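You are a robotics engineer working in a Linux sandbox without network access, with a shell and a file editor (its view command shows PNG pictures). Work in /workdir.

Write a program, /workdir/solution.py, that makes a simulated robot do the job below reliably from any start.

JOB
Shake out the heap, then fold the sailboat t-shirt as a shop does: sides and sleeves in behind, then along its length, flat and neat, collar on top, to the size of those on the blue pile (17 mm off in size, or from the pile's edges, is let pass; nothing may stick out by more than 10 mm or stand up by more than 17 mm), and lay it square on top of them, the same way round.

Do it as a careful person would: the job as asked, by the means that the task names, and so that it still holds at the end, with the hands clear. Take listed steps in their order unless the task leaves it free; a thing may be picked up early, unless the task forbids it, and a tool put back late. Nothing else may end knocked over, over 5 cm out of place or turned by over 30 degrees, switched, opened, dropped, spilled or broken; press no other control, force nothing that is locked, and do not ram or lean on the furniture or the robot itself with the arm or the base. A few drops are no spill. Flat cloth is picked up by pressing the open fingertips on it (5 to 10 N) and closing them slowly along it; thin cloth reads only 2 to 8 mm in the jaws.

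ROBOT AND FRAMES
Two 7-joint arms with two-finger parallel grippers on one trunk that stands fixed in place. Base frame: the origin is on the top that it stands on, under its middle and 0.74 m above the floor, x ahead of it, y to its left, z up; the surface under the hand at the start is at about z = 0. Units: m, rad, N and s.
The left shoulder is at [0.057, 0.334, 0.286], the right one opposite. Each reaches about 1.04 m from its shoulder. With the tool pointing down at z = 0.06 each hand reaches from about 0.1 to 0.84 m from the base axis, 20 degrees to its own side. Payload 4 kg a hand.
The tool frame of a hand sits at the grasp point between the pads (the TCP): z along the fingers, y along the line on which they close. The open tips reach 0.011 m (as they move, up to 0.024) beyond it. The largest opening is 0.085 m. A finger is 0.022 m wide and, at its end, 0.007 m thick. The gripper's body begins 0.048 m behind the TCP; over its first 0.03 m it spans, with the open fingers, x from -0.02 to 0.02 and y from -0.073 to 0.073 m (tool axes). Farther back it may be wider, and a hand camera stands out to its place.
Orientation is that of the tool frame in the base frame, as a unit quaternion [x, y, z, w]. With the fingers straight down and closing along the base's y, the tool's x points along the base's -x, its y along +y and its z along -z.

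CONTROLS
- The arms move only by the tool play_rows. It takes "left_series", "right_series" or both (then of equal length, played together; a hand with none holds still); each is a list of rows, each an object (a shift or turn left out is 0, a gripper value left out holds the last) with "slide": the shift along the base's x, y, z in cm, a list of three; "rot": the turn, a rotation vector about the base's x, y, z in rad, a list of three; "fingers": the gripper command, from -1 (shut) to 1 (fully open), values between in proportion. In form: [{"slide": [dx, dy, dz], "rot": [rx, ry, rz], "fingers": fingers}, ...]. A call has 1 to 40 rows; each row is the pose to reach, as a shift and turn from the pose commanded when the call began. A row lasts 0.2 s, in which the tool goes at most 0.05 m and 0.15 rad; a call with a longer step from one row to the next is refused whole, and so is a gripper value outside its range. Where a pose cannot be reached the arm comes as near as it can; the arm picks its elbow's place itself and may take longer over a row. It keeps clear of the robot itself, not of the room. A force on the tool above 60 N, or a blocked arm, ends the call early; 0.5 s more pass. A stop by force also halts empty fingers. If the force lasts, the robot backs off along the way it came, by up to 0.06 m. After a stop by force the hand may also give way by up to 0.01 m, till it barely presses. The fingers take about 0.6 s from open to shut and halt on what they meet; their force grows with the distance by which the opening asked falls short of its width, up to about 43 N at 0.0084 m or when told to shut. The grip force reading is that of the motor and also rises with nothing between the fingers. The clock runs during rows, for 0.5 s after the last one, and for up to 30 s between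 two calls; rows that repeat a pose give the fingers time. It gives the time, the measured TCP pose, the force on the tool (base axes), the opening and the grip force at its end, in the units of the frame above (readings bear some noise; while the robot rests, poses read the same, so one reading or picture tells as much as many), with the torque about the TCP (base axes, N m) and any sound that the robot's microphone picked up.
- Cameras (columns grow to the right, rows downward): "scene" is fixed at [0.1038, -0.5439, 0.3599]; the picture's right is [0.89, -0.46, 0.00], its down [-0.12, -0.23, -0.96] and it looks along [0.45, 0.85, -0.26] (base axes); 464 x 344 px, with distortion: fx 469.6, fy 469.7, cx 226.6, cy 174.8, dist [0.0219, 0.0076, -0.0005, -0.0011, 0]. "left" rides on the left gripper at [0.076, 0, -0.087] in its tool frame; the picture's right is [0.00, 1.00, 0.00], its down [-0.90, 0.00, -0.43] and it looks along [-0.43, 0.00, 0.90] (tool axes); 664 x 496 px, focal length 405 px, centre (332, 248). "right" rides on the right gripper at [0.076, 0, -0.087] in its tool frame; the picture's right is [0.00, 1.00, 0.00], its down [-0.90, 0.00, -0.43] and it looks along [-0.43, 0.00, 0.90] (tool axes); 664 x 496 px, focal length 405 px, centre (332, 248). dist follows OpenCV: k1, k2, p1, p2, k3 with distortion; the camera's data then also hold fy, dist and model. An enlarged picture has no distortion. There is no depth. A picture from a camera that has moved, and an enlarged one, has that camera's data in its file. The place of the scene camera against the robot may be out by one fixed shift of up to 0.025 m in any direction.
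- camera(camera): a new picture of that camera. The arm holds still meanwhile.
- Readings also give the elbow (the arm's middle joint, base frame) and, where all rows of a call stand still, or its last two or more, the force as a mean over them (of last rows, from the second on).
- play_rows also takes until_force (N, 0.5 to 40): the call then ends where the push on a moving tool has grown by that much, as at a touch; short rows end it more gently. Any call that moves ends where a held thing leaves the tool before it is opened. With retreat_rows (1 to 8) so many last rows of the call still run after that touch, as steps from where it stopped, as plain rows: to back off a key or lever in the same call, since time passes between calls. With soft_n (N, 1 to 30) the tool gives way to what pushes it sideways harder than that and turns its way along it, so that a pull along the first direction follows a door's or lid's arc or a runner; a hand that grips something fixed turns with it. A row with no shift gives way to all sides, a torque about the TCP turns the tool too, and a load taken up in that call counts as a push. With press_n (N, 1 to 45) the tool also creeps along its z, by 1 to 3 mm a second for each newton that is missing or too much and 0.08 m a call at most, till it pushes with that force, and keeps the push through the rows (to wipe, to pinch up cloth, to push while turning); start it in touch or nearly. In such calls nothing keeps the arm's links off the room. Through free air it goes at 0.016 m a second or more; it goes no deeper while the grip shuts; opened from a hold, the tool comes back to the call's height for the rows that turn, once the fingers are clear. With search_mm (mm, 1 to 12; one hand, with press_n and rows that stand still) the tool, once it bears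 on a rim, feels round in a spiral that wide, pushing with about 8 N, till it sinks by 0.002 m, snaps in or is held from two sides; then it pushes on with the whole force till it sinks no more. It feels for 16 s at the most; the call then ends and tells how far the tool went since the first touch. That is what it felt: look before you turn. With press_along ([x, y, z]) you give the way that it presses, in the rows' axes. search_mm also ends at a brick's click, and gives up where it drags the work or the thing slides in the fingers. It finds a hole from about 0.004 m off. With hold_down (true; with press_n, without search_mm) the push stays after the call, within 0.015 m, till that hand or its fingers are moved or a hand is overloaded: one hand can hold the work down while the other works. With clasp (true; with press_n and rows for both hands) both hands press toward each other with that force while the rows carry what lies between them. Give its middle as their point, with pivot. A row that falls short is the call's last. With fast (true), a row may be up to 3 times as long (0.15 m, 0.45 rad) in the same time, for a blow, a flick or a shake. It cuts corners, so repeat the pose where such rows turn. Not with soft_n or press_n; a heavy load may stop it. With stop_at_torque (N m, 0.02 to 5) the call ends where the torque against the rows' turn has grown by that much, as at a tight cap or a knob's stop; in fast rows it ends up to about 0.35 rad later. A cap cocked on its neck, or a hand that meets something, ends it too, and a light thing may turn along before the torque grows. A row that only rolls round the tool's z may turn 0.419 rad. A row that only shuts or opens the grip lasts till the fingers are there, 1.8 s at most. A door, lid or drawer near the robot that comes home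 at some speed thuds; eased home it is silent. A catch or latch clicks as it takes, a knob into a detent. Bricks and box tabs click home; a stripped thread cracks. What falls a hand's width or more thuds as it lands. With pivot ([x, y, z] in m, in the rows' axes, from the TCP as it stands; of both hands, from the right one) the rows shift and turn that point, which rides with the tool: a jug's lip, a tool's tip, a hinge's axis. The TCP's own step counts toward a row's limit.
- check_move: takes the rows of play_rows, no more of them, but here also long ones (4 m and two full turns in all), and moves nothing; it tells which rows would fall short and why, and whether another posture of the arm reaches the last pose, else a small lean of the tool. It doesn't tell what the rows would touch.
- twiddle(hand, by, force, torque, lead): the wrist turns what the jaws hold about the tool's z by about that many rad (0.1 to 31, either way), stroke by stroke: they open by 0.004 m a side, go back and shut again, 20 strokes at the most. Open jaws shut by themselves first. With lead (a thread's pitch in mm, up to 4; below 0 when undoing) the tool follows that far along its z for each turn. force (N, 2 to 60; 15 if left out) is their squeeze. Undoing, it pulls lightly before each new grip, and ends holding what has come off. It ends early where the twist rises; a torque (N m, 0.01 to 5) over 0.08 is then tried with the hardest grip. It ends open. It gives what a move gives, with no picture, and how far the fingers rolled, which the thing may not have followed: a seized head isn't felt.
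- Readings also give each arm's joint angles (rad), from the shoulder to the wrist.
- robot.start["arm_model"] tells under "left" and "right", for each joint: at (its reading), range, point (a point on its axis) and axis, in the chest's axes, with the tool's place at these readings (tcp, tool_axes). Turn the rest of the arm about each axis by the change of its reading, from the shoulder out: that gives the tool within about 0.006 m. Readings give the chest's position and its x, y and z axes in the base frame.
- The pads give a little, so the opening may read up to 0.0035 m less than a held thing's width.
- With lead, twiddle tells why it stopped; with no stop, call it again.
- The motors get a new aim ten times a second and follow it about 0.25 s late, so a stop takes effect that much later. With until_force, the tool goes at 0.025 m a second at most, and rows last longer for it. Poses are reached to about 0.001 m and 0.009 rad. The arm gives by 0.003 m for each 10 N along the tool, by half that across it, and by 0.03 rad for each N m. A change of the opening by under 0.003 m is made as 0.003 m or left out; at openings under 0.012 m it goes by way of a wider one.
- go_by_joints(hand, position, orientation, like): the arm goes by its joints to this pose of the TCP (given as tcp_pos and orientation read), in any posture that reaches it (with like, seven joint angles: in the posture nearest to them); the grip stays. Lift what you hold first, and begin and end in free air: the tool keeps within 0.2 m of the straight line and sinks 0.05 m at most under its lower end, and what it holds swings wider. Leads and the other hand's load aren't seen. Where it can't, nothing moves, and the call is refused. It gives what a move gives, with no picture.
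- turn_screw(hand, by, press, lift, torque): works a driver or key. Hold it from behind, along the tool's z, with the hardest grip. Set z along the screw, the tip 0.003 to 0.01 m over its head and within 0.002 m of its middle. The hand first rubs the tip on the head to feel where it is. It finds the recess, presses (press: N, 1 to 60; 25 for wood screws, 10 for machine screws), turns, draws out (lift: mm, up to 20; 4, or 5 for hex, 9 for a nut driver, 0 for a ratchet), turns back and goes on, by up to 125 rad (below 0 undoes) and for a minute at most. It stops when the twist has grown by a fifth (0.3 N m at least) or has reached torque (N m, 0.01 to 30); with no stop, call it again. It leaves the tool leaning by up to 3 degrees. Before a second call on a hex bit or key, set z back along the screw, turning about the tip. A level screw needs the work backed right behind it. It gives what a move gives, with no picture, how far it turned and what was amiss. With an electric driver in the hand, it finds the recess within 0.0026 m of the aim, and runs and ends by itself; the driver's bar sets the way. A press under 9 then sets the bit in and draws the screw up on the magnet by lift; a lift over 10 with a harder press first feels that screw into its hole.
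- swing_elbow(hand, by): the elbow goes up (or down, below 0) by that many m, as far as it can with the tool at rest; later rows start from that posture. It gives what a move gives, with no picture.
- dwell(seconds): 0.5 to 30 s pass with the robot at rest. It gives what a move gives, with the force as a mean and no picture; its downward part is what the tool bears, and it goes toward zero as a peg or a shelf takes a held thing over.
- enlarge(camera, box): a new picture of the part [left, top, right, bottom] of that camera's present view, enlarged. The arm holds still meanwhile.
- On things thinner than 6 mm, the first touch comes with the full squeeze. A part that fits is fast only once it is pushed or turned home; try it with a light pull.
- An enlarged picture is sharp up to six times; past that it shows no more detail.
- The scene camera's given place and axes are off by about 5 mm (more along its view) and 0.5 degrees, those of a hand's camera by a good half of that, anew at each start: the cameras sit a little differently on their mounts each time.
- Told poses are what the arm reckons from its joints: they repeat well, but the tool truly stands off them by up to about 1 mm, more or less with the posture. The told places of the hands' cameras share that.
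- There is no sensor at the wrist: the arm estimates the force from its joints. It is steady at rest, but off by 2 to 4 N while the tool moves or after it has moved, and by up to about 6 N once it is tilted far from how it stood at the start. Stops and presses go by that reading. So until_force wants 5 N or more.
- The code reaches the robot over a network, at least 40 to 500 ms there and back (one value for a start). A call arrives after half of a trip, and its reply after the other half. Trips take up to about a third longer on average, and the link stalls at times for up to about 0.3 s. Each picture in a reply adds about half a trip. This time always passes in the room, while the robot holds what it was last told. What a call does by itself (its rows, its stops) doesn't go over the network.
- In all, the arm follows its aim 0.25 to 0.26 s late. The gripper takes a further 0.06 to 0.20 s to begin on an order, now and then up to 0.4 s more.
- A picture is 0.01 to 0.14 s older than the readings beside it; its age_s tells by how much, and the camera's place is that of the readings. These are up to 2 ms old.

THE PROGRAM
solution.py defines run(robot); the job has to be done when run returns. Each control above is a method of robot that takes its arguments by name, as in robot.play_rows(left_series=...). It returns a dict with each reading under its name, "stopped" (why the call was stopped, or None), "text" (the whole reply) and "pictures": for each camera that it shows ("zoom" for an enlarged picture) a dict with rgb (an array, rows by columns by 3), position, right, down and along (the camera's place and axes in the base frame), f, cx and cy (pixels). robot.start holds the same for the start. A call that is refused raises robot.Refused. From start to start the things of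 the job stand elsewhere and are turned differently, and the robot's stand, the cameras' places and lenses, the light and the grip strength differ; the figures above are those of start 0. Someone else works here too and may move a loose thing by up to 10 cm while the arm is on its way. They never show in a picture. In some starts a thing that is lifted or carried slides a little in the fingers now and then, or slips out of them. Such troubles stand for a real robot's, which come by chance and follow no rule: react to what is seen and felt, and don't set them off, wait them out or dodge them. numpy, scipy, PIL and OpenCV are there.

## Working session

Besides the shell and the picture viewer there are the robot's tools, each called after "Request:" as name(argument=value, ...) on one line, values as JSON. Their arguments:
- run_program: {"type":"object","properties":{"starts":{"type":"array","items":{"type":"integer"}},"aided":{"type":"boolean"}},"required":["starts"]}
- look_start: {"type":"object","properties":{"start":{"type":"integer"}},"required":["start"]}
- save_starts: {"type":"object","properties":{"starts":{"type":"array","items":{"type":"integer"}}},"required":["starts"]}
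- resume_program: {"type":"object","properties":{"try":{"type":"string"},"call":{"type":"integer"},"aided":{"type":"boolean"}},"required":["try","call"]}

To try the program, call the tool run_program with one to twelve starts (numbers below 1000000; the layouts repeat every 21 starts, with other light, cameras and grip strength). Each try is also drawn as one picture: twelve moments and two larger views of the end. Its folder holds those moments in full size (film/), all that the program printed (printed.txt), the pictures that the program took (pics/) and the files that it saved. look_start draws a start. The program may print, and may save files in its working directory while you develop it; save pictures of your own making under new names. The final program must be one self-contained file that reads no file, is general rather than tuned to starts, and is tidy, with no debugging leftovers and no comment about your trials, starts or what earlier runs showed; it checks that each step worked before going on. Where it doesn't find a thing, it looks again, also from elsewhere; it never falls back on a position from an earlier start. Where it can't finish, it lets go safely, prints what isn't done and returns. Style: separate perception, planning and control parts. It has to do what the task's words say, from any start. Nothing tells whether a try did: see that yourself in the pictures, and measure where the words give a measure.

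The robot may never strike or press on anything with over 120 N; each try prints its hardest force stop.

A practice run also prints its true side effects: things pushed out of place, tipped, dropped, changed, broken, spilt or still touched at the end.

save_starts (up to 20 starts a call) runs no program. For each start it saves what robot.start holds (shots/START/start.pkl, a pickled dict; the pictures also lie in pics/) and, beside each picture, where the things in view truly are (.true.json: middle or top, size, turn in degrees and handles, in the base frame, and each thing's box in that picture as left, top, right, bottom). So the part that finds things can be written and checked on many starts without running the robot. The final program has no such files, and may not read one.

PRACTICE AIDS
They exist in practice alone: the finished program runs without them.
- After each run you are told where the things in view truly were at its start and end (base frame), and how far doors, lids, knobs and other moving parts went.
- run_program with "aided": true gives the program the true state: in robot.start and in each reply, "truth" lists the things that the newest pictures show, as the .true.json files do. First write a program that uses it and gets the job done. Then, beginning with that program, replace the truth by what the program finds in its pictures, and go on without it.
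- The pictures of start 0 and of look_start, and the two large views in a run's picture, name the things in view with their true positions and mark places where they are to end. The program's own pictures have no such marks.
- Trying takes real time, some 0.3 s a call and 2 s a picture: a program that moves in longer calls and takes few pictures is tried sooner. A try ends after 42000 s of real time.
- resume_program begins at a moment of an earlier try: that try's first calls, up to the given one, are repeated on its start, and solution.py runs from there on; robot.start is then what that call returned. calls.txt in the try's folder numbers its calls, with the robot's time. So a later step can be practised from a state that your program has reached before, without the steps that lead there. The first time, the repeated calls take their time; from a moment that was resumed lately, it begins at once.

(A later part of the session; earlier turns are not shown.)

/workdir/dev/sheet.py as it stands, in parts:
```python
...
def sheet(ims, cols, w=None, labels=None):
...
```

View /workdir/view/s.png

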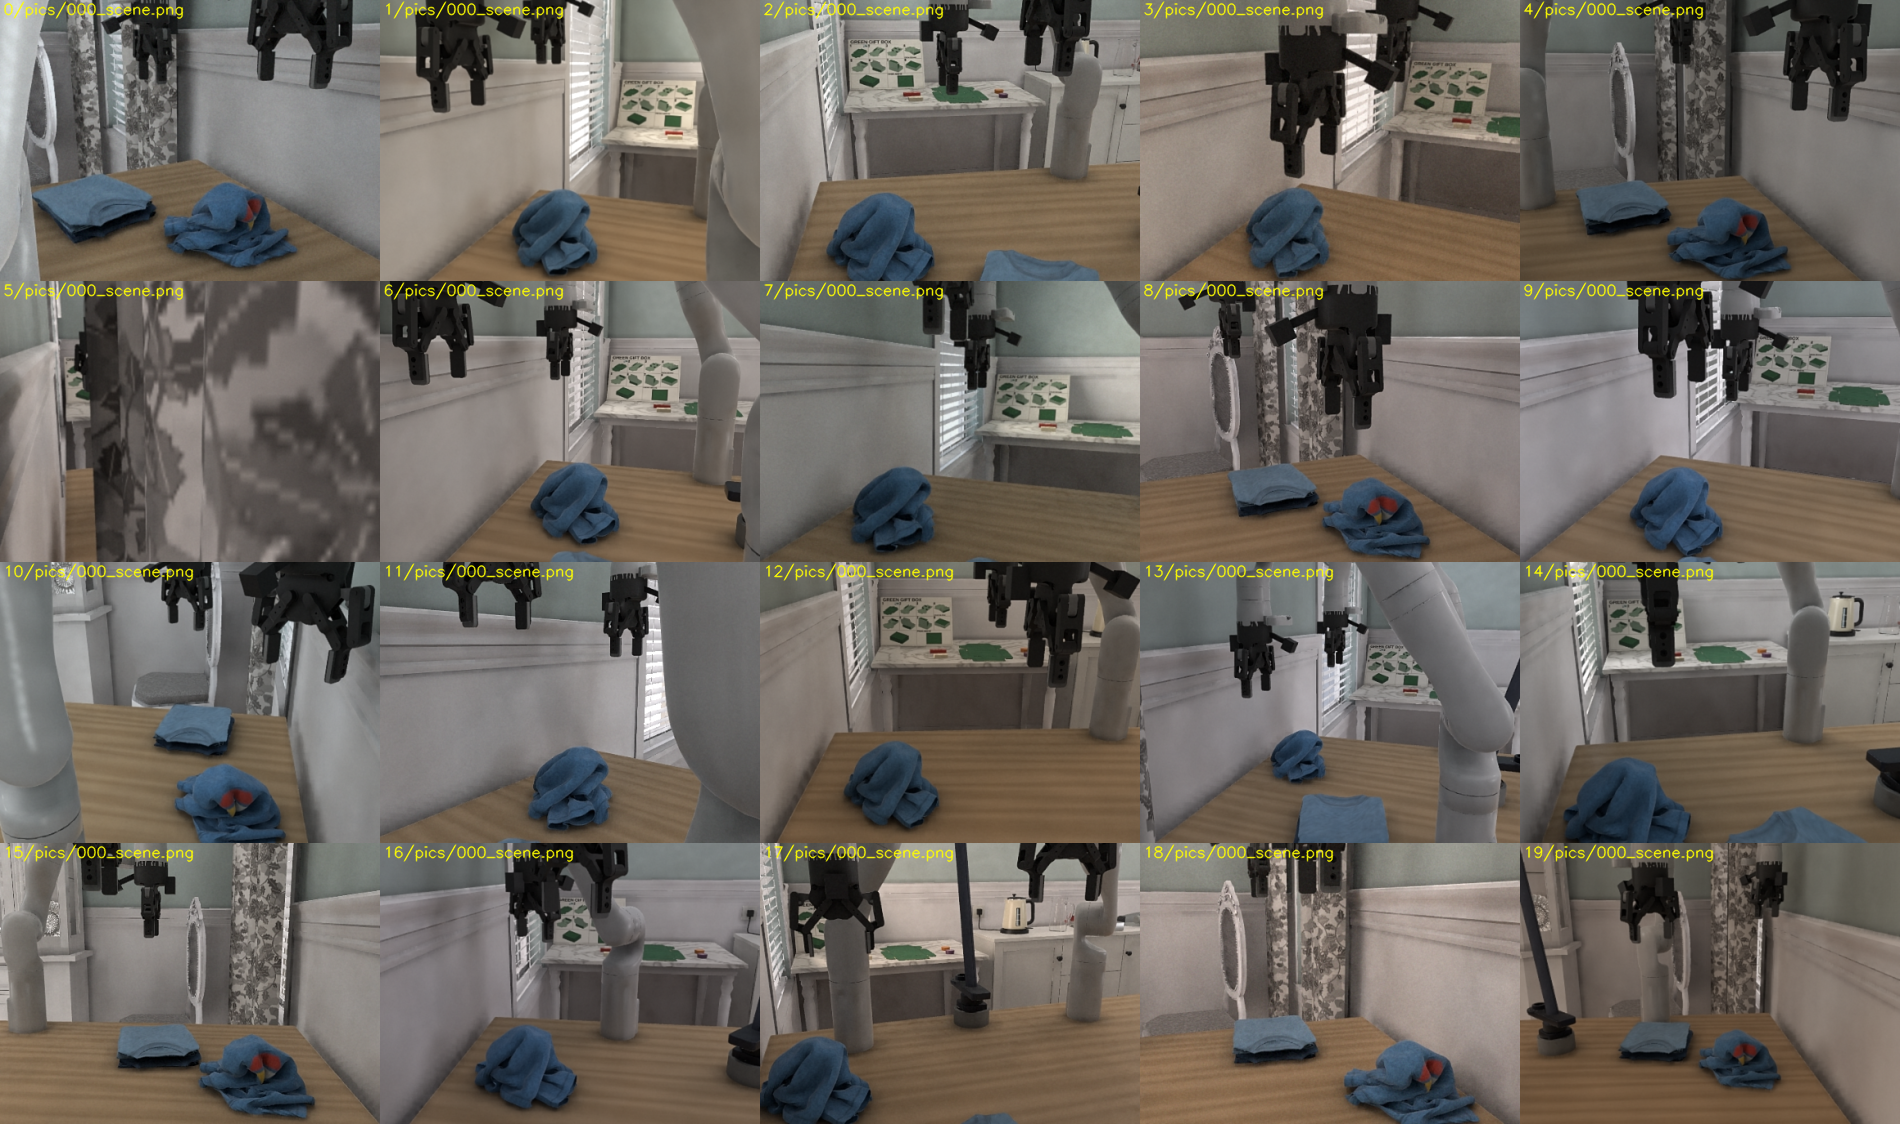

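View /workdir/view/l.png

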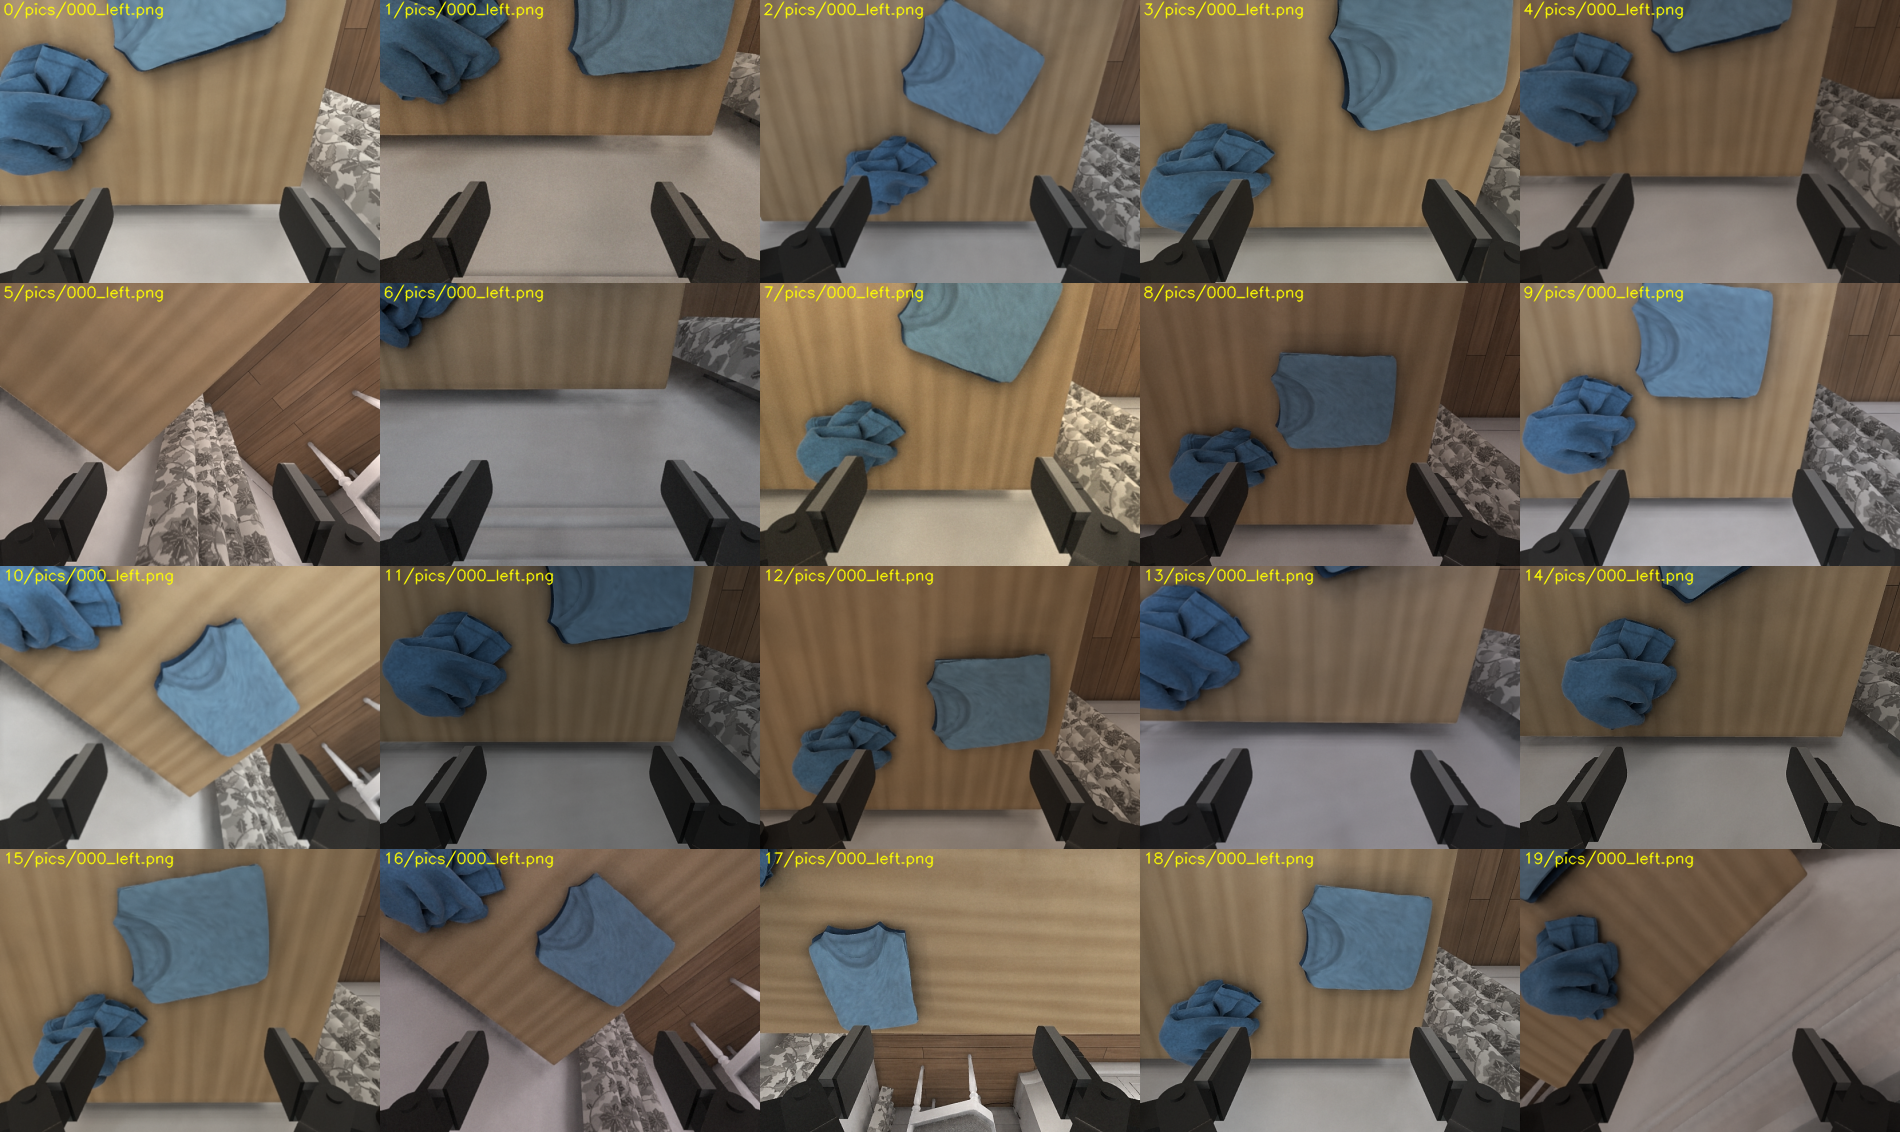

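View /workdir/view/r.png

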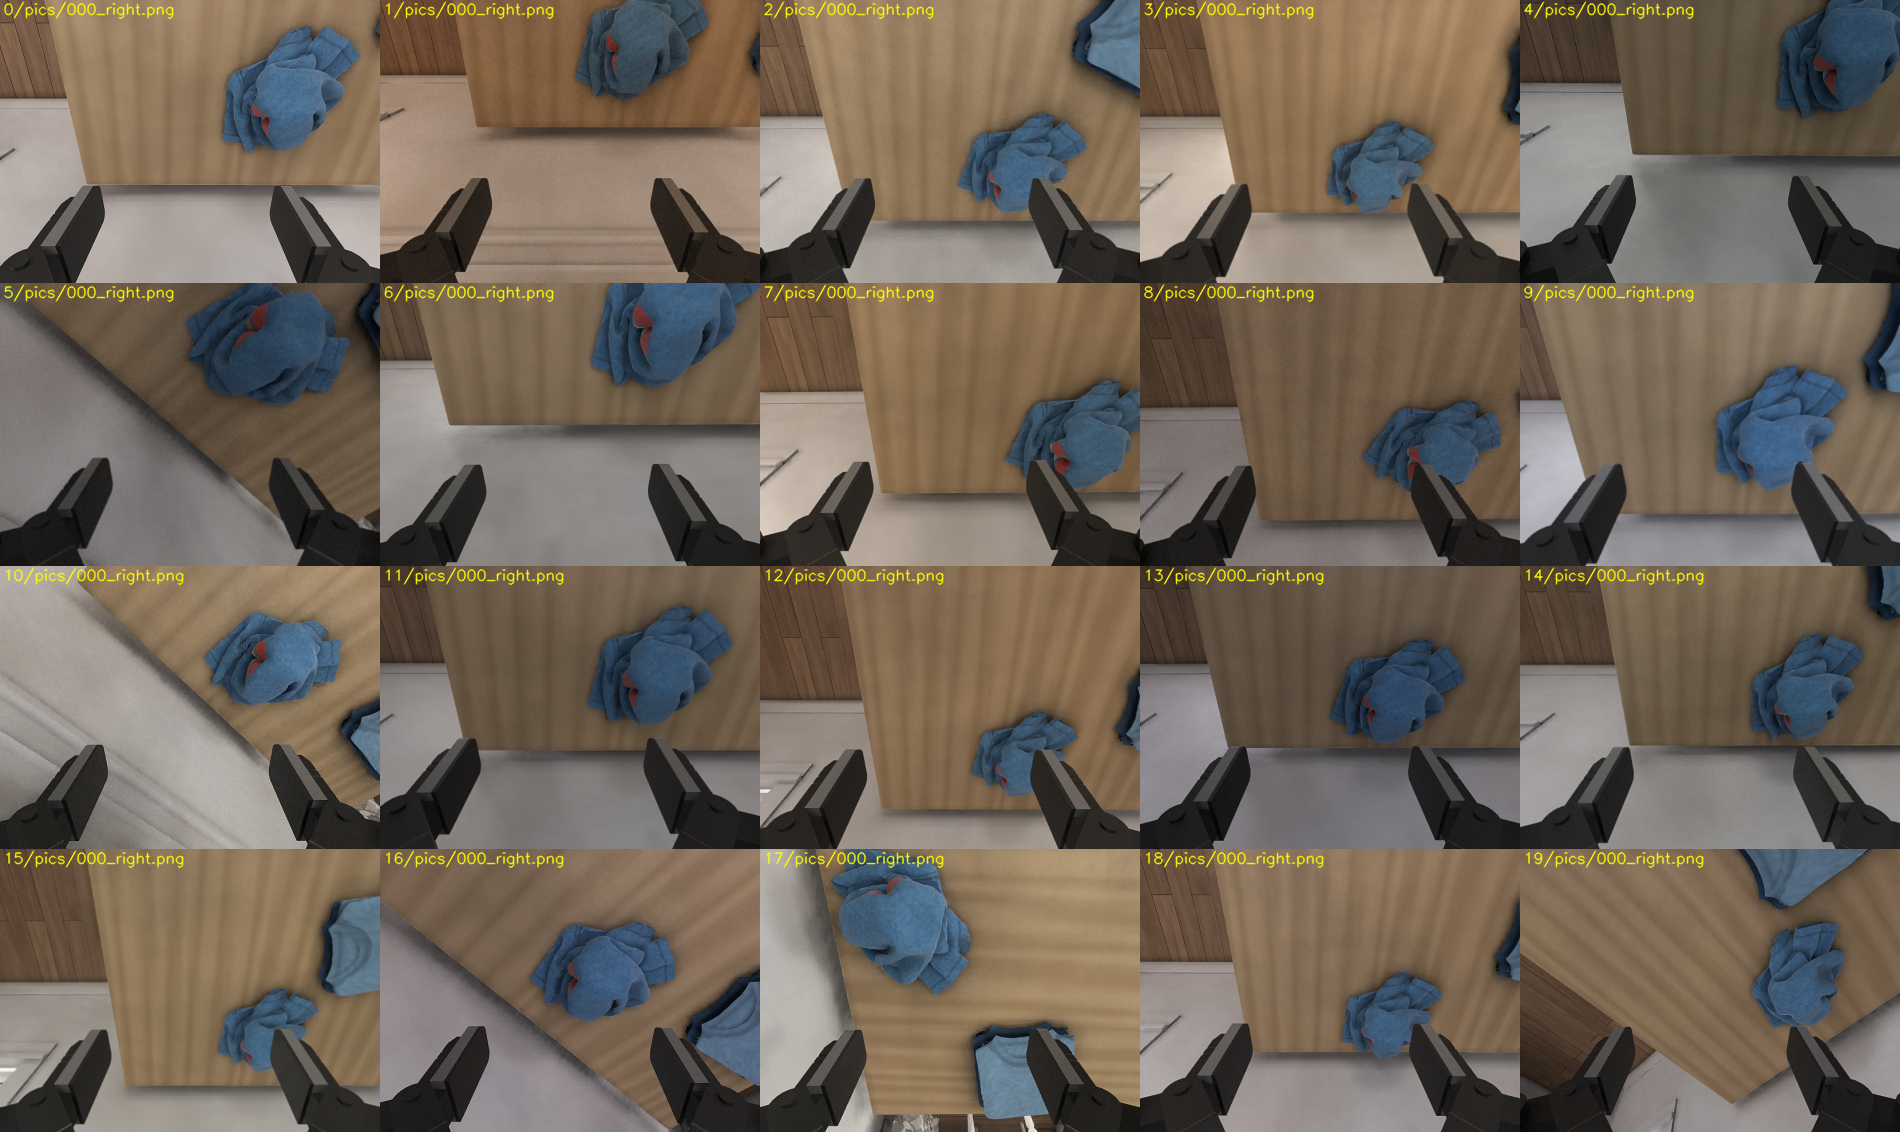

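Request:
save_starts(starts=[20,21,22,23,26,31,38,40,47,59])

```text
shots/20: start.pkl, pics/000_scene.true.json, pics/000_right.true.json, pics/000_left.true.json
shots/21: start.pkl, pics/000_scene.true.json, pics/000_right.true.json, pics/000_left.true.json
shots/22: start.pkl, pics/000_scene.true.json, pics/000_right.true.json, pics/000_left.true.json
shots/23: start.pkl, pics/000_scene.true.json, pics/000_right.true.json, pics/000_left.true.json
shots/26: start.pkl, pics/000_scene.true.json, pics/000_right.true.json, pics/000_left.true.json
shots/31: start.pkl, pics/000_scene.true.json, pics/000_right.true.json, pics/000_left.true.json
shots/38: start.pkl, pics/000_scene.true.json, pics/000_right.true.json, pics/000_left.true.json
shots/40: start.pkl, pics/000_scene.true.json, pics/000_right.true.json, pics/000_left.true.json
shots/47: start.pkl, pics/000_scene.true.json, pics/000_right.true.json, pics/000_left.true.json
shots/59: start.pkl, pics/000_scene.true.json, pics/000_right.true.json, pics/000_left.true.json
```

Request:
look_start(start=5)

```text
t: 0.0
left_tcp_pos: [0.5434, -0.0124, 0.2802]
left_orientation: [-0.001, 1.0, 0.0, 0.0]
left_ft_force: [0.0, 0.0, 0.0]
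left_wrist_torque: [0.0, 0.0, 0.0]
left_gripper_width: 0.0852
left_gripper_force: 0.0
left_joint angles: [0.48, 0.747, -0.339, 0.876, 0.227, 1.546, 2.403]
left_elbow: [0.315, 0.204, 0.596]
right_tcp_pos: [0.3241, -0.4355, 0.2814]
right_orientation: [-0.001, 1.0, 0.0, 0.0]
right_ft_force: [0.0, 0.0, 0.0]
right_wrist_torque: [0.0, 0.0, 0.0]
right_gripper_width: 0.0852
right_gripper_force: 0.1
right_joint angles: [-2.321, -0.63, -1.19, 1.941, -0.583, 1.484, -1.873]
right_elbow: [0.226, -0.1392, 0.622]
chest position: [-0.0, -0.0001, 0.2859]
chest axes: [[1.0, 0.0004, 0.0], [-0.0004, 1.0, 0.0], [0.0, 0.0, 1.0]]
pictures: runs/003_start5/pics/000_scene.png, runs/003_start5/pics/000_right.png, runs/003_start5/pics/000_left.png
```

```bash
cd /workdir; cat > dev/top.py <<'EOF'
import numpy as np, cv2, pickle, json
def project(p, P):
    d=P-np.asarray(p['position'])
    z=d@np.asarray(p['along']); x=d@np.asarray(p['right'])/z; y=d@np.asarray(p['down'])/z
    if 'dist' in p and p['dist'] is not None:
        k1,k2,p1,p2,k3=p['dist']; r2=x*x+y*y; s=1+k1*r2+k2*r2**2+k3*r2**3
        x,y=x*s+2*p1*x*y+p2*(r2+2*x*x), y*s+p1*(r2+2*y*y)+2*p2*x*y
    u=p['f']*x+p['cx']; v=p.get('fy',p['f'])*y+p['cy']
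    u=np.where(z>0.01,u,-1); 
    return u,v
def top(p, x0=-0.3,x1=1.0,y0=-0.8,y1=0.8,res=0.004,z=0):
    xs=np.arange(x1,x0,-res); ys=np.arange(y1,y0,-res)
    X,Y=np.meshgrid(xs,ys,indexing='ij')
    u,v=project(p,np.dstack([X,Y,np.full_like(X,z)]))
    im=cv2.remap(p['rgb'],u.astype('f4'),v.astype('f4'),cv2.INTER_LINEAR)
    h,w=p['rgb'].shape[:2]
    return im,(u>=0)&(u<w-1)&(v>=0)&(v<h-1),v
def loadpic(path):
    p=json.load(open(path[:-4]+'.json')); p['rgb']=cv2.imread(path)[:,:,::-1].copy()
    for k in ('position','right','down','along'): p[k]=np.array(p[k])
    return p
if __name__=='__main__':
    from sheet import sheet
    ims=[];L=list(range(21))+[21,22,26]
    for s in L:
        d=pickle.load(open(f'shots/{s}/start.pkl','rb'))
        out=None
        for c in ['scene','left','right']:
            im,ok,v=top(d['pictures'][c],res=0.005)
            if out is None: out=np.zeros_like(im)
            if c!='scene': ok&=v<330
            out[ok]=im[ok]
        out=out[:,:,::-1].copy()
        for y in (0.33,-0.33): cv2.circle(out,(int((0.8-y)/0.005),int((1-0.06)/0.005)),10,(0,0,255),1)
        ims.append(out)
    cv2.imwrite('view/top.png',sheet(ims,6,None,L))
EOF
cd /workdir; PYTHONPATH=dev python3 dev/top.py; for i in 0 21 1 22 2 23 5 26 47 17 38 59 19 40 10 31 20; do python3 - <<EOF
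import json,pickle
seen={}
for c in ['scene','left','right']:
    d=json.load(open('shots/$i/pics/000_%s.true.json'%c))
    for t in d['things']:
        seen[json.dumps({a:b for a,b in t.items() if a in('centre','yaw','neck')})]=1
d=pickle.load(open('shots/$i/start.pkl','rb'))
print($i,*seen, d['left_tcp_pos'], d['right_tcp_pos'],d['pictures']['scene']['position'], d['pictures']['left']['f'],d['pictures']['left']['rgb'].shape, d['arm_model']['left']['point'][0])
EOF
done
```

```text
0 {"centre": [0.446, -0.018, 0.032], "neck": [0.36, -0.006, 0.005]} {"centre": [0.266, 0.206, 0.031], "yaw": -165.0} {"centre": [0.278, 0.196, 0.01], "yaw": -168.0} [0.4065, 0.2133, 0.2735] [0.4277, -0.1699, 0.3075] [ 0.1038 -0.5439  0.3599] 404.7 (496, 664, 3) [0.06, 0.33, -0.1283]
21 {"centre": [0.446, -0.018, 0.032], "neck": [0.36, -0.006, 0.005]} {"centre": [0.266, 0.206, 0.031], "yaw": -165.0} {"centre": [0.278, 0.196, 0.01], "yaw": -168.0} [0.4905, 0.2339, 0.2728] [0.4375, -0.1418, 0.3105] [ 0.0955 -0.5277  0.3523] 404.7 (496, 664, 3) [0.06, 0.33, -0.1283]
1 {"centre": [0.372, -0.062, 0.032], "neck": [0.292, -0.029, 0.005]} {"centre": [0.321, 0.262, 0.031], "yaw": -176.0} {"centre": [0.328, 0.25, 0.01], "yaw": -179.0} [0.4342, 0.153, 0.3104] [0.4239, -0.1769, 0.3713] [0.1193 0.6359 0.3703] 404.7 (496, 664, 3) [0.06, 0.33, -0.1283]
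22 {"centre": [0.372, -0.062, 0.032], "neck": [0.292, -0.029, 0.005]} {"centre": [0.321, 0.262, 0.031], "yaw": -176.0} {"centre": [0.328, 0.25, 0.01], "yaw": -179.0} [0.4326, 0.1563, 0.2844] [0.4341, -0.1512, 0.3591] [ 0.2471 -0.6478  0.4032] 404.7 (496, 664, 3) [0.06, 0.33, -0.1283]
2 {"centre": [0.579, -0.032, 0.032], "neck": [0.499, 0.003, 0.005]} {"centre": [0.35, 0.158, 0.031], "yaw": 153.0} {"centre": [0.354, 0.149, 0.01], "yaw": 151.0} [0.3557, 0.1234, 0.3722] [0.433, -0.1538, 0.2934] [0.5617 0.6023 0.4408] 404.7 (496, 664, 3) [0.06, 0.33, -0.1283]
23 {"centre": [0.579, -0.032, 0.032], "neck": [0.499, 0.003, 0.005]} {"centre": [0.35, 0.158, 0.031], "yaw": 153.0} {"centre": [0.354, 0.149, 0.01], "yaw": 151.0} [0.4305, 0.1619, 0.347] [0.4836, -0.2477, 0.3055] [ 0.0554 -0.5529  0.3436] 404.7 (496, 664, 3) [0.06, 0.33, -0.1283]
5 {"centre": [0.294, -0.326, 0.032], "neck": [0.264, -0.245, 0.005]} {"centre": [0.256, -0.073, 0.031], "yaw": 130.0} {"centre": [0.247, -0.078, 0.01], "yaw": 128.0} [0.5434, -0.0124, 0.2802] [0.3241, -0.4355, 0.2814] [0.9898 0.1203 0.3981] 404.7 (496, 664, 3) [0.06, 0.33, -0.1283]
26 {"centre": [0.294, -0.326, 0.032], "neck": [0.264, -0.245, 0.005]} {"centre": [0.256, -0.073, 0.031], "yaw": 130.0} {"centre": [0.247, -0.078, 0.01], "yaw": 128.0} [0.452, -0.0819, 0.3121] [0.2554, -0.3823, 0.3511] [0.8372 0.194  0.3404] 404.7 (496, 664, 3) [0.06, 0.33, -0.1283]
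47 {"centre": [0.294, -0.326, 0.032], "neck": [0.264, -0.245, 0.005]} {"centre": [0.256, -0.073, 0.031], "yaw": 130.0} {"centre": [0.247, -0.078, 0.01], "yaw": 128.0} [0.5411, -0.0502, 0.2919] [0.3996, -0.4251, 0.3661] [0.8301 0.3866 0.3295] 404.7 (496, 664, 3) [0.06, 0.33, -0.1283]
17 {"centre": [0.275, -0.418, 0.032], "neck": [0.301, -0.335, 0.005]} {"centre": [0.571, -0.204, 0.031], "yaw": 97.0} {"centre": [0.56, -0.213, 0.01], "yaw": 94.0} [0.4578, -0.0377, 0.3723] [0.2939, -0.3545, 0.2827] [ 0.9722 -0.3948  0.4071] 404.7 (496, 664, 3) [0.06, 0.33, -0.1283]
38 {"centre": [0.275, -0.418, 0.032], "neck": [0.301, -0.335, 0.005]} {"centre": [0.571, -0.204, 0.031], "yaw": 97.0} {"centre": [0.56, -0.213, 0.01], "yaw": 94.0} [0.5429, -0.0032, 0.2882] [0.4341, -0.4527, 0.3111] [ 1.0347 -0.1194  0.4297] 404.7 (496, 664, 3) [0.06, 0.33, -0.1283]
59 {"centre": [0.275, -0.418, 0.032], "neck": [0.301, -0.335, 0.005]} {"centre": [0.571, -0.204, 0.031], "yaw": 97.0} {"centre": [0.56, -0.213, 0.01], "yaw": 94.0} [0.5428, -0.0287, 0.3017] [0.2958, -0.4557, 0.3089] [ 1.0423 -0.2262  0.4162] 404.7 (496, 664, 3) [0.06, 0.33, -0.1283]
19 {"centre": [0.478, 0.224, 0.032], "neck": [0.399, 0.188, 0.005]} {"centre": [0.21, 0.199, 0.031], "yaw": -144.0} {"centre": [0.214, 0.19, 0.01], "yaw": -147.0} [0.3791, 0.4992, 0.3724] [0.3728, 0.0492, 0.3518] [ 1.0189 -0.515   0.4677] 404.7 (496, 664, 3) [0.06, 0.33, -0.1283]
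40 {"centre": [0.478, 0.224, 0.032], "neck": [0.399, 0.188, 0.005]} {"centre": [0.21, 0.199, 0.031], "yaw": -144.0} {"centre": [0.214, 0.19, 0.01], "yaw": -147.0} [0.407, 0.4367, 0.2882] [0.3709, 0.0631, 0.2425] [ 0.64   -0.3182  0.2967] 404.7 (496, 664, 3) [0.06, 0.33, -0.1283]
10 {"centre": [0.381, -0.313, 0.032], "neck": [0.331, -0.242, 0.005]} {"centre": [0.535, -0.015, 0.031], "yaw": 131.0} {"centre": [0.528, -0.021, 0.01], "yaw": 128.0} [0.4522, -0.0829, 0.3196] [0.3511, -0.4607, 0.3426] [-0.0101 -0.7439  0.4851] 404.7 (496, 664, 3) [0.06, 0.33, -0.1283]
31 {"centre": [0.381, -0.313, 0.032], "neck": [0.331, -0.242, 0.005]} {"centre": [0.535, -0.015, 0.031], "yaw": 131.0} {"centre": [0.528, -0.021, 0.01], "yaw": 128.0} [0.4538, -0.0745, 0.372] [0.2623, -0.3777, 0.3237] [0.7093 0.2858 0.4525] 404.7 (496, 664, 3) [0.06, 0.33, -0.1283]
20 {"centre": [0.343, -0.383, 0.032], "neck": [0.293, -0.312, 0.005]} {"centre": [0.368, -0.031, 0.031], "yaw": 144.0} {"centre": [0.368, -0.047, 0.01], "yaw": 141.0} [0.4591, -0.0219, 0.3726] [0.3289, -0.4319, 0.2706] [0.9158 0.1607 0.3747] 404.7 (496, 664, 3) [0.06, 0.33, -0.1283]Traceback (most recent call last):
  File "/workdir/dev/top.py", line 1, in <module>
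    import numpy as np, cv2, pickle, json
ModuleNotFoundError: No module named 'cv2'
```

View /workdir/view/top.png

```text
The path /workdir/view/top.png does not exist. Please provide a valid path.
```

```bash
cd /workdir; echo $PYTHONPATH; python3 dev/top.py
```

```text
(no output)
```

View /workdir/view/top.png

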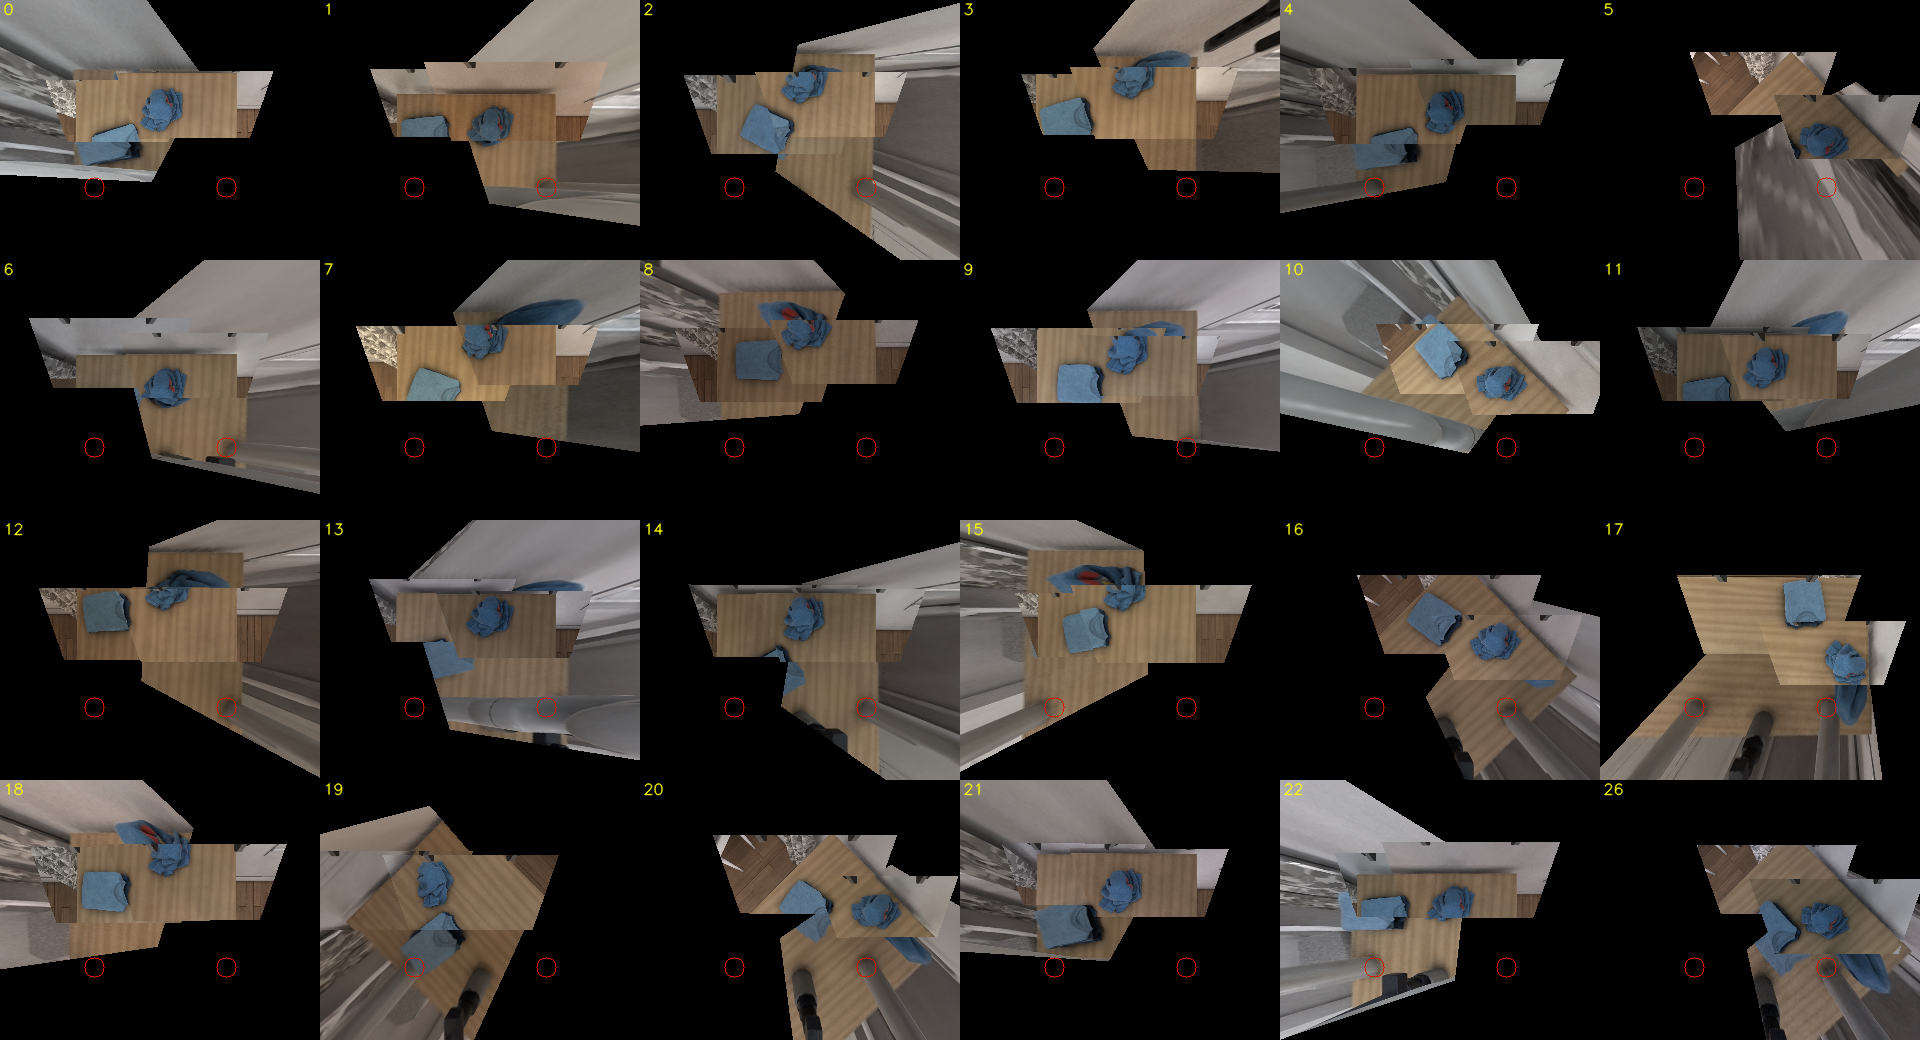

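```bash
cd /workdir; cat > dev/lib0.py <<'EOF'
import numpy as np, time, json
from scipy.spatial.transform import Rotation as Rot, Slerp
DOWN=Rot.from_quat([0,1,0,0])
def down(yaw=0.0): return Rot.from_euler('z',yaw)*DOWN
def frame(z,y):
    z=np.array(z,float); z/=np.linalg.norm(z); y=np.array(y,float); y-=z*(y@z); y/=np.linalg.norm(y)
    return Rot.from_matrix(np.column_stack([np.cross(y,z),y,z]))
class R:
    def __init__(s,robot):
        s.r=robot; s.s=robot.start; s.t0=time.time(); s.n=0
    def pos(s,h): return np.array(s.s[h+'_tcp_pos'])
    def rot(s,h): return Rot.from_quat(s.s[h+'_orientation'])
    def call(s,name,**kw):
        t=time.time(); o=getattr(s.r,name)(**kw); s.n+=1
        if 'left_tcp_pos' in o: s.s=o
        print(f"#{s.n} {name} real {time.time()-t:.1f}s t={o.get('t')} stop={o.get('stopped')} pics={list(o.get('pictures',{}))}",
              *[f"{h[0]}:{o.get(h+'_tcp_pos')} w={o.get(h+'_gripper_width')} F={o.get(h+'_ft_force')}" for h in('left','right')],flush=True)
        for x in (o.get('truth') or []):
            if isinstance(x,dict) and 'sail' in x.get('name',''): print('    ',{k:v for k,v in x.items() if k not in('name','box','corners')})
        return o
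    def path(s,paths,step=0.04,astep=0.13,**kw):
        """paths: hand -> list of (pos, rot, fingers) waypoints (same count)."""
        cur={h:(s.pos(h),s.rot(h)) for h in paths}; seq={h:[] for h in paths}
        for k in range(len(next(iter(paths.values())))):
            n=1; tg={}
            for h in paths:
                p,r,f=paths[h][k]; p=cur[h][0] if p is None else np.array(p,float); r=cur[h][1] if r is None else r
                tg[h]=(p,r,f)
                n=max(n,int(np.ceil(np.linalg.norm(p-cur[h][0])/step)),int(np.ceil((r*cur[h][1].inv()).magnitude()/astep)))
            for h in paths:
                p,r,f=tg[h]; d=(r*cur[h][1].inv()).as_rotvec()
                for i in range(1,n+1): seq[h].append((cur[h][0]+(p-cur[h][0])*i/n,Rot.from_rotvec(d*i/n)*cur[h][1],f))
                cur[h]=(p,r)
        return s.play(seq,**kw)
    def play(s,seq,**kw):
        N=len(next(iter(seq.values())))
        for a in range(0,N,40):
            args={}
            for h in seq:
                p0,r0=s.pos(h),s.rot(h); rows=[]
                for p,r,f in seq[h][a:a+40]:
                    row={'slide':[float(v) for v in (p-p0)*100],'rot':[float(v) for v in (r*r0.inv()).as_rotvec()]}
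                    if f is not None: row['fingers']=float(f)
                    rows.append(row)
                args[h+'_series']=rows
            o=s.call('play_rows',**args,**kw)
            if o['stopped']: break
        return o
    def move(s,h,p=None,r=None,f=None,**kw): return s.path({h:[(p,r,f)]},**kw)
    def cam(s,c): return s.call('camera',camera=c)['pictures'][c]
EOF
cat > solution.py <<'EOF'
import sys; sys.path.insert(0,'/workdir/dev')
from lib0 import *
def run(robot):
    r=R(robot)
    print([m for m in dir(robot) if not m.startswith('_')])
    o=r.path({'left':[([0.3,0.3,0.45],down(0),None)],'right':[([0.36,-0.1,0.3],down(0),None)]})
    print(o['text'])
    o=r.cam('right')
    o=r.move('right',[0.46,-0.02,0.15])
    o=r.move('right',[0.46,-0.02,0.08])
    o=r.move('right',None,None,-1)
    print(o['text'])
    o=r.move('right',[0.40,-0.08,0.5])
    o=r.move('left',[0.3,0.4,0.35],frame([0.1,-1,0.2],[-1,0,0]))
    print(o['text'])
    r.cam('left'); r.cam('scene')
    o=r.call('enlarge',camera='left',box=[200,100,464,300]); print(o['text'], o['pictures']['zoom']['rgb'].shape)
    o=r.call('dwell',seconds=2)
EOF
```

```text
(no output)
```

Request:
run_program(starts=[0], aided=true)

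```text
start 0: the program ran to its end; ended at 23 s after 11 calls; force stops 0; side effects: boat tee is still touched; picture: runs/004_start0/film.png
truly, at the start (base frame, m): sailboat t-shirt middle [0.446, -0.018, 0.032], its own corners (two of the hem, then the upper outer ends) [[0.524, -0.003, 0.001], [0.453, -0.02, 0.001], [0.385, 0.074, 0.001], [0.51, -0.087, 0.001]], the middle of its top edge [0.36, -0.006, 0.005], 21% lying open; folded t-shirt middle [0.266, 0.206, 0.031], turned -165.0 degrees; folded t-shirt middle [0.278, 0.196, 0.01], turned -168.0 degrees
truly, at the end (base frame, m): sailboat t-shirt middle [0.406, -0.084, 0.381], its own corners (two of the hem, then the upper outer ends) [[0.443, -0.033, 0.342], [0.415, -0.078, 0.375], [0.339, -0.103, 0.225], [0.468, -0.061, 0.266]], the middle of its top edge [0.41, -0.081, 0.276], 12% lying open; folded t-shirt middle [0.266, 0.206, 0.031], turned -165.0 degrees; folded t-shirt middle [0.278, 0.196, 0.01], turned -168.0 degrees
0.0851 F=[-2.8, -0.9, 2.9] r:[0.4002, -0.0791, 0.4999] w=0.0064 F=[-1.4, -0.7, -1.2]
     {'centre': [0.406, -0.084, 0.381], 'top_z': 0.521, 'own_corners': [[0.443, -0.033, 0.342], [0.415, -0.078, 0.375], [0.339, -0.103, 0.225], [0.469, -0.061, 0.266]], 'lies_open': 0.12, 'neck': [0.41, -0.081, 0.276]}
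t: 19.1
left_tcp_pos: [0.3002, 0.3997, 0.3502]
left_orientation: [0.475, -0.418, 0.57, 0.525]
left_ft_force: [-2.8, -0.9, 2.9]
left_wrist_torque: [0.39, 0.12, 0.07]
left_gripper_width: 0.0851
left_gripper_force: 0.1
left_joint angles: [-1.756, 1.309, -1.246, 1.911, -0.412, 1.478, 1.965]
left_elbow: [-0.024, 0.7259, 0.401]
right_tcp_pos: [0.4002, -0.0791, 0.4999]
right_orientation: [0.0, 1.0, -0.001, 0.001]
right_ft_force: [-1.4, -0.7, -1.2]
right_wrist_torque: [0.04, -0.25, -0.11]
right_gripper_width: 0.0064
right_gripper_force: 9.3
right_joint angles: [0.246, 0.407, -0.794, 0.819, 0.319, 2.011, 2.283]
right_elbow: [0.2191, -0.298, 0.6739]
left joints allow a turn about the tool's z of: [2.269, -5.76]
chest position: [-0.0001, 0.0002, 0.2856]
chest axes: [[1.0, 0.0, 0.0], [0.0, 1.0, 0.0], [0.0, 0.0, 1.0]]
#8 camera real 8.0s t=None stop=None pics=['left'] l:None w=None F=None r:None w=None F=None
     {'centre': [0.406, -0.084, 0.381], 'top_z': 0.521, 'own_corners': [[0.443, -0.033, 0.342], [0.415, -0.078, 0.375], [0.338, -0.103, 0.225], [0.468, -0.061, 0.266]], 'lies_open': 0.12, 'neck': [0.409, -0.081, 0.276]}
#9 camera real 8.8s t=None stop=None pics=['scene'] l:None w=None F=None r:None w=None F=None
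     {'centre': [0.406, -0.084, 0.381], 'top_z': 0.521, 'own_corners': [[0.443, -0.033, 0.342], [0.415, -0.078, 0.375], [0.339, -0.103, 0.225], [0.468, -0.061, 0.266]], 'lies_open': 0.12, 'neck': [0.41, -0.081, 0.276]}
#10 enlarge real 9.4s t=None stop=None pics=['zoom'] l:None w=None F=None r:None w=None F=None
     {'centre': [0.406, -0.084, 0.381], 'top_z': 0.521, 'own_corners': [[0.443, -0.033, 0.342], [0.415, -0.078, 0.375], [0.339, -0.103, 0.225], [0.468, -0.061, 0.266]], 'lies_open': 0.12, 'neck': [0.41, -0.081, 0.276]}
2.48 times; it has an f, cx and cy of its own (496, 664, 3)
#11 dwell real 58.2s t=22.9 stop=None pics=[] l:[0.3002, 0.3998, 0.3503] w=0.0851 F=[-2.8, -1.1, 3.0] r:[0.4003, -0.0791, 0.4998] w=0.0064 F=[-1.4, -0.7, -1.2]
     {'centre': [0.406, -0.084, 0.381], 'top_z': 0.521, 'own_corners': [[0.443, -0.033, 0.342], [0.415, -0.078, 0.375], [0.339, -0.103, 0.225], [0.468, -0.061, 0.266]], 'lies_open': 0.12, 'neck': [0.41, -0.081, 0.276]}
```

```bash
cd /workdir; ls -R runs/004_start0; grep -v centre runs/004_start0/printed.txt | grep '^#\|^\['; cat runs/004_start0/calls.txt | cut -c1-200
```

```text
runs/004_start0:
calls.txt
film
film.png
pics
printed.txt
solution.py

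runs/004_start0/film:
00_0s.png
01_0s.png
02_5s.png
03_5s.png
04_11s.png
05_11s.png
06_19s.png
07_19s.png
08_20s.png
09_20s.png
10_23s.png
11_23s.png

runs/004_start0/pics:
000_left.json
000_left.png
000_right.json
000_right.png
000_scene.json
000_scene.png
002_right.json
002_right.png
011_left.json
011_left.png
012_scene.json
012_scene.png
013_zoom.json
013_zoom.png
['Refused', 'start']
#1 play_rows real 7.7s t=1.8 stop=None pics=[] l:[0.2994, 0.3002, 0.45] w=0.0851 F=[1.3, -0.2, 0.4] r:[0.3592, -0.0996, 0.3002] w=0.0851 F=[-1.8, -0.3, 1.3]
#2 camera real 2.1s t=None stop=None pics=['right'] l:None w=None F=None r:None w=None F=None
#3 play_rows real 5.5s t=4.1 stop=None pics=[] l:[0.2996, 0.3001, 0.4498] w=0.0851 F=[1.3, -0.3, 0.6] r:[0.4608, -0.02, 0.1492] w=0.0851 F=[-1.0, 0.1, -0.4]
#4 play_rows real 14.4s t=5.3 stop=None pics=[] l:[0.2996, 0.3001, 0.4498] w=0.0851 F=[1.1, -0.3, 0.8] r:[0.4598, -0.0205, 0.0807] w=0.0851 F=[-0.6, -0.1, -1.0]
#5 play_rows real 136.6s t=11.1 stop=None pics=[] l:[0.2996, 0.3001, 0.4498] w=0.0851 F=[1.3, -0.6, 0.6] r:[0.4597, -0.0208, 0.0805] w=0.0064 F=[-0.6, 0.0, -0.9]
#6 play_rows real 87.7s t=14.8 stop=None pics=[] l:[0.2996, 0.3001, 0.4498] w=0.0851 F=[1.2, -0.4, 0.7] r:[0.4002, -0.0791, 0.5001] w=0.0064 F=[-1.4, -1.2, -1.4]
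#7 play_rows real 94.1s t=19.1 stop=None pics=[] l:[0.3002, 0.3997, 0.3502] w=0.0851 F=[-2.8, -0.9, 2.9] r:[0.4002, -0.0791, 0.4999] w=0.0064 F=[-1.4, -0.7, -1.2]
#8 camera real 8.0s t=None stop=None pics=['left'] l:None w=None F=None r:None w=None F=None
#9 camera real 8.8s t=None stop=None pics=['scene'] l:None w=None F=None r:None w=None F=None
#10 enlarge real 9.4s t=None stop=None pics=['zoom'] l:None w=None F=None r:None w=None F=None
#11 dwell real 58.2s t=22.9 stop=None pics=[] l:[0.3002, 0.3998, 0.3503] w=0.0851 F=[-2.8, -1.1, 3.0] r:[0.4003, -0.0791, 0.4998] w=0.0064 F=[-1.4, -0.7, -1.2]
1 1.8 s play_rows
2 2.1 s camera
3 4.1 s play_rows
4 5.3 s play_rows
5 11.1 s play_rows
6 14.8 s play_rows
7 19.1 s play_rows
8 19.4 s camera
9 19.7 s camera
10 20.0 s enlarge
11 22.9 s dwell
```

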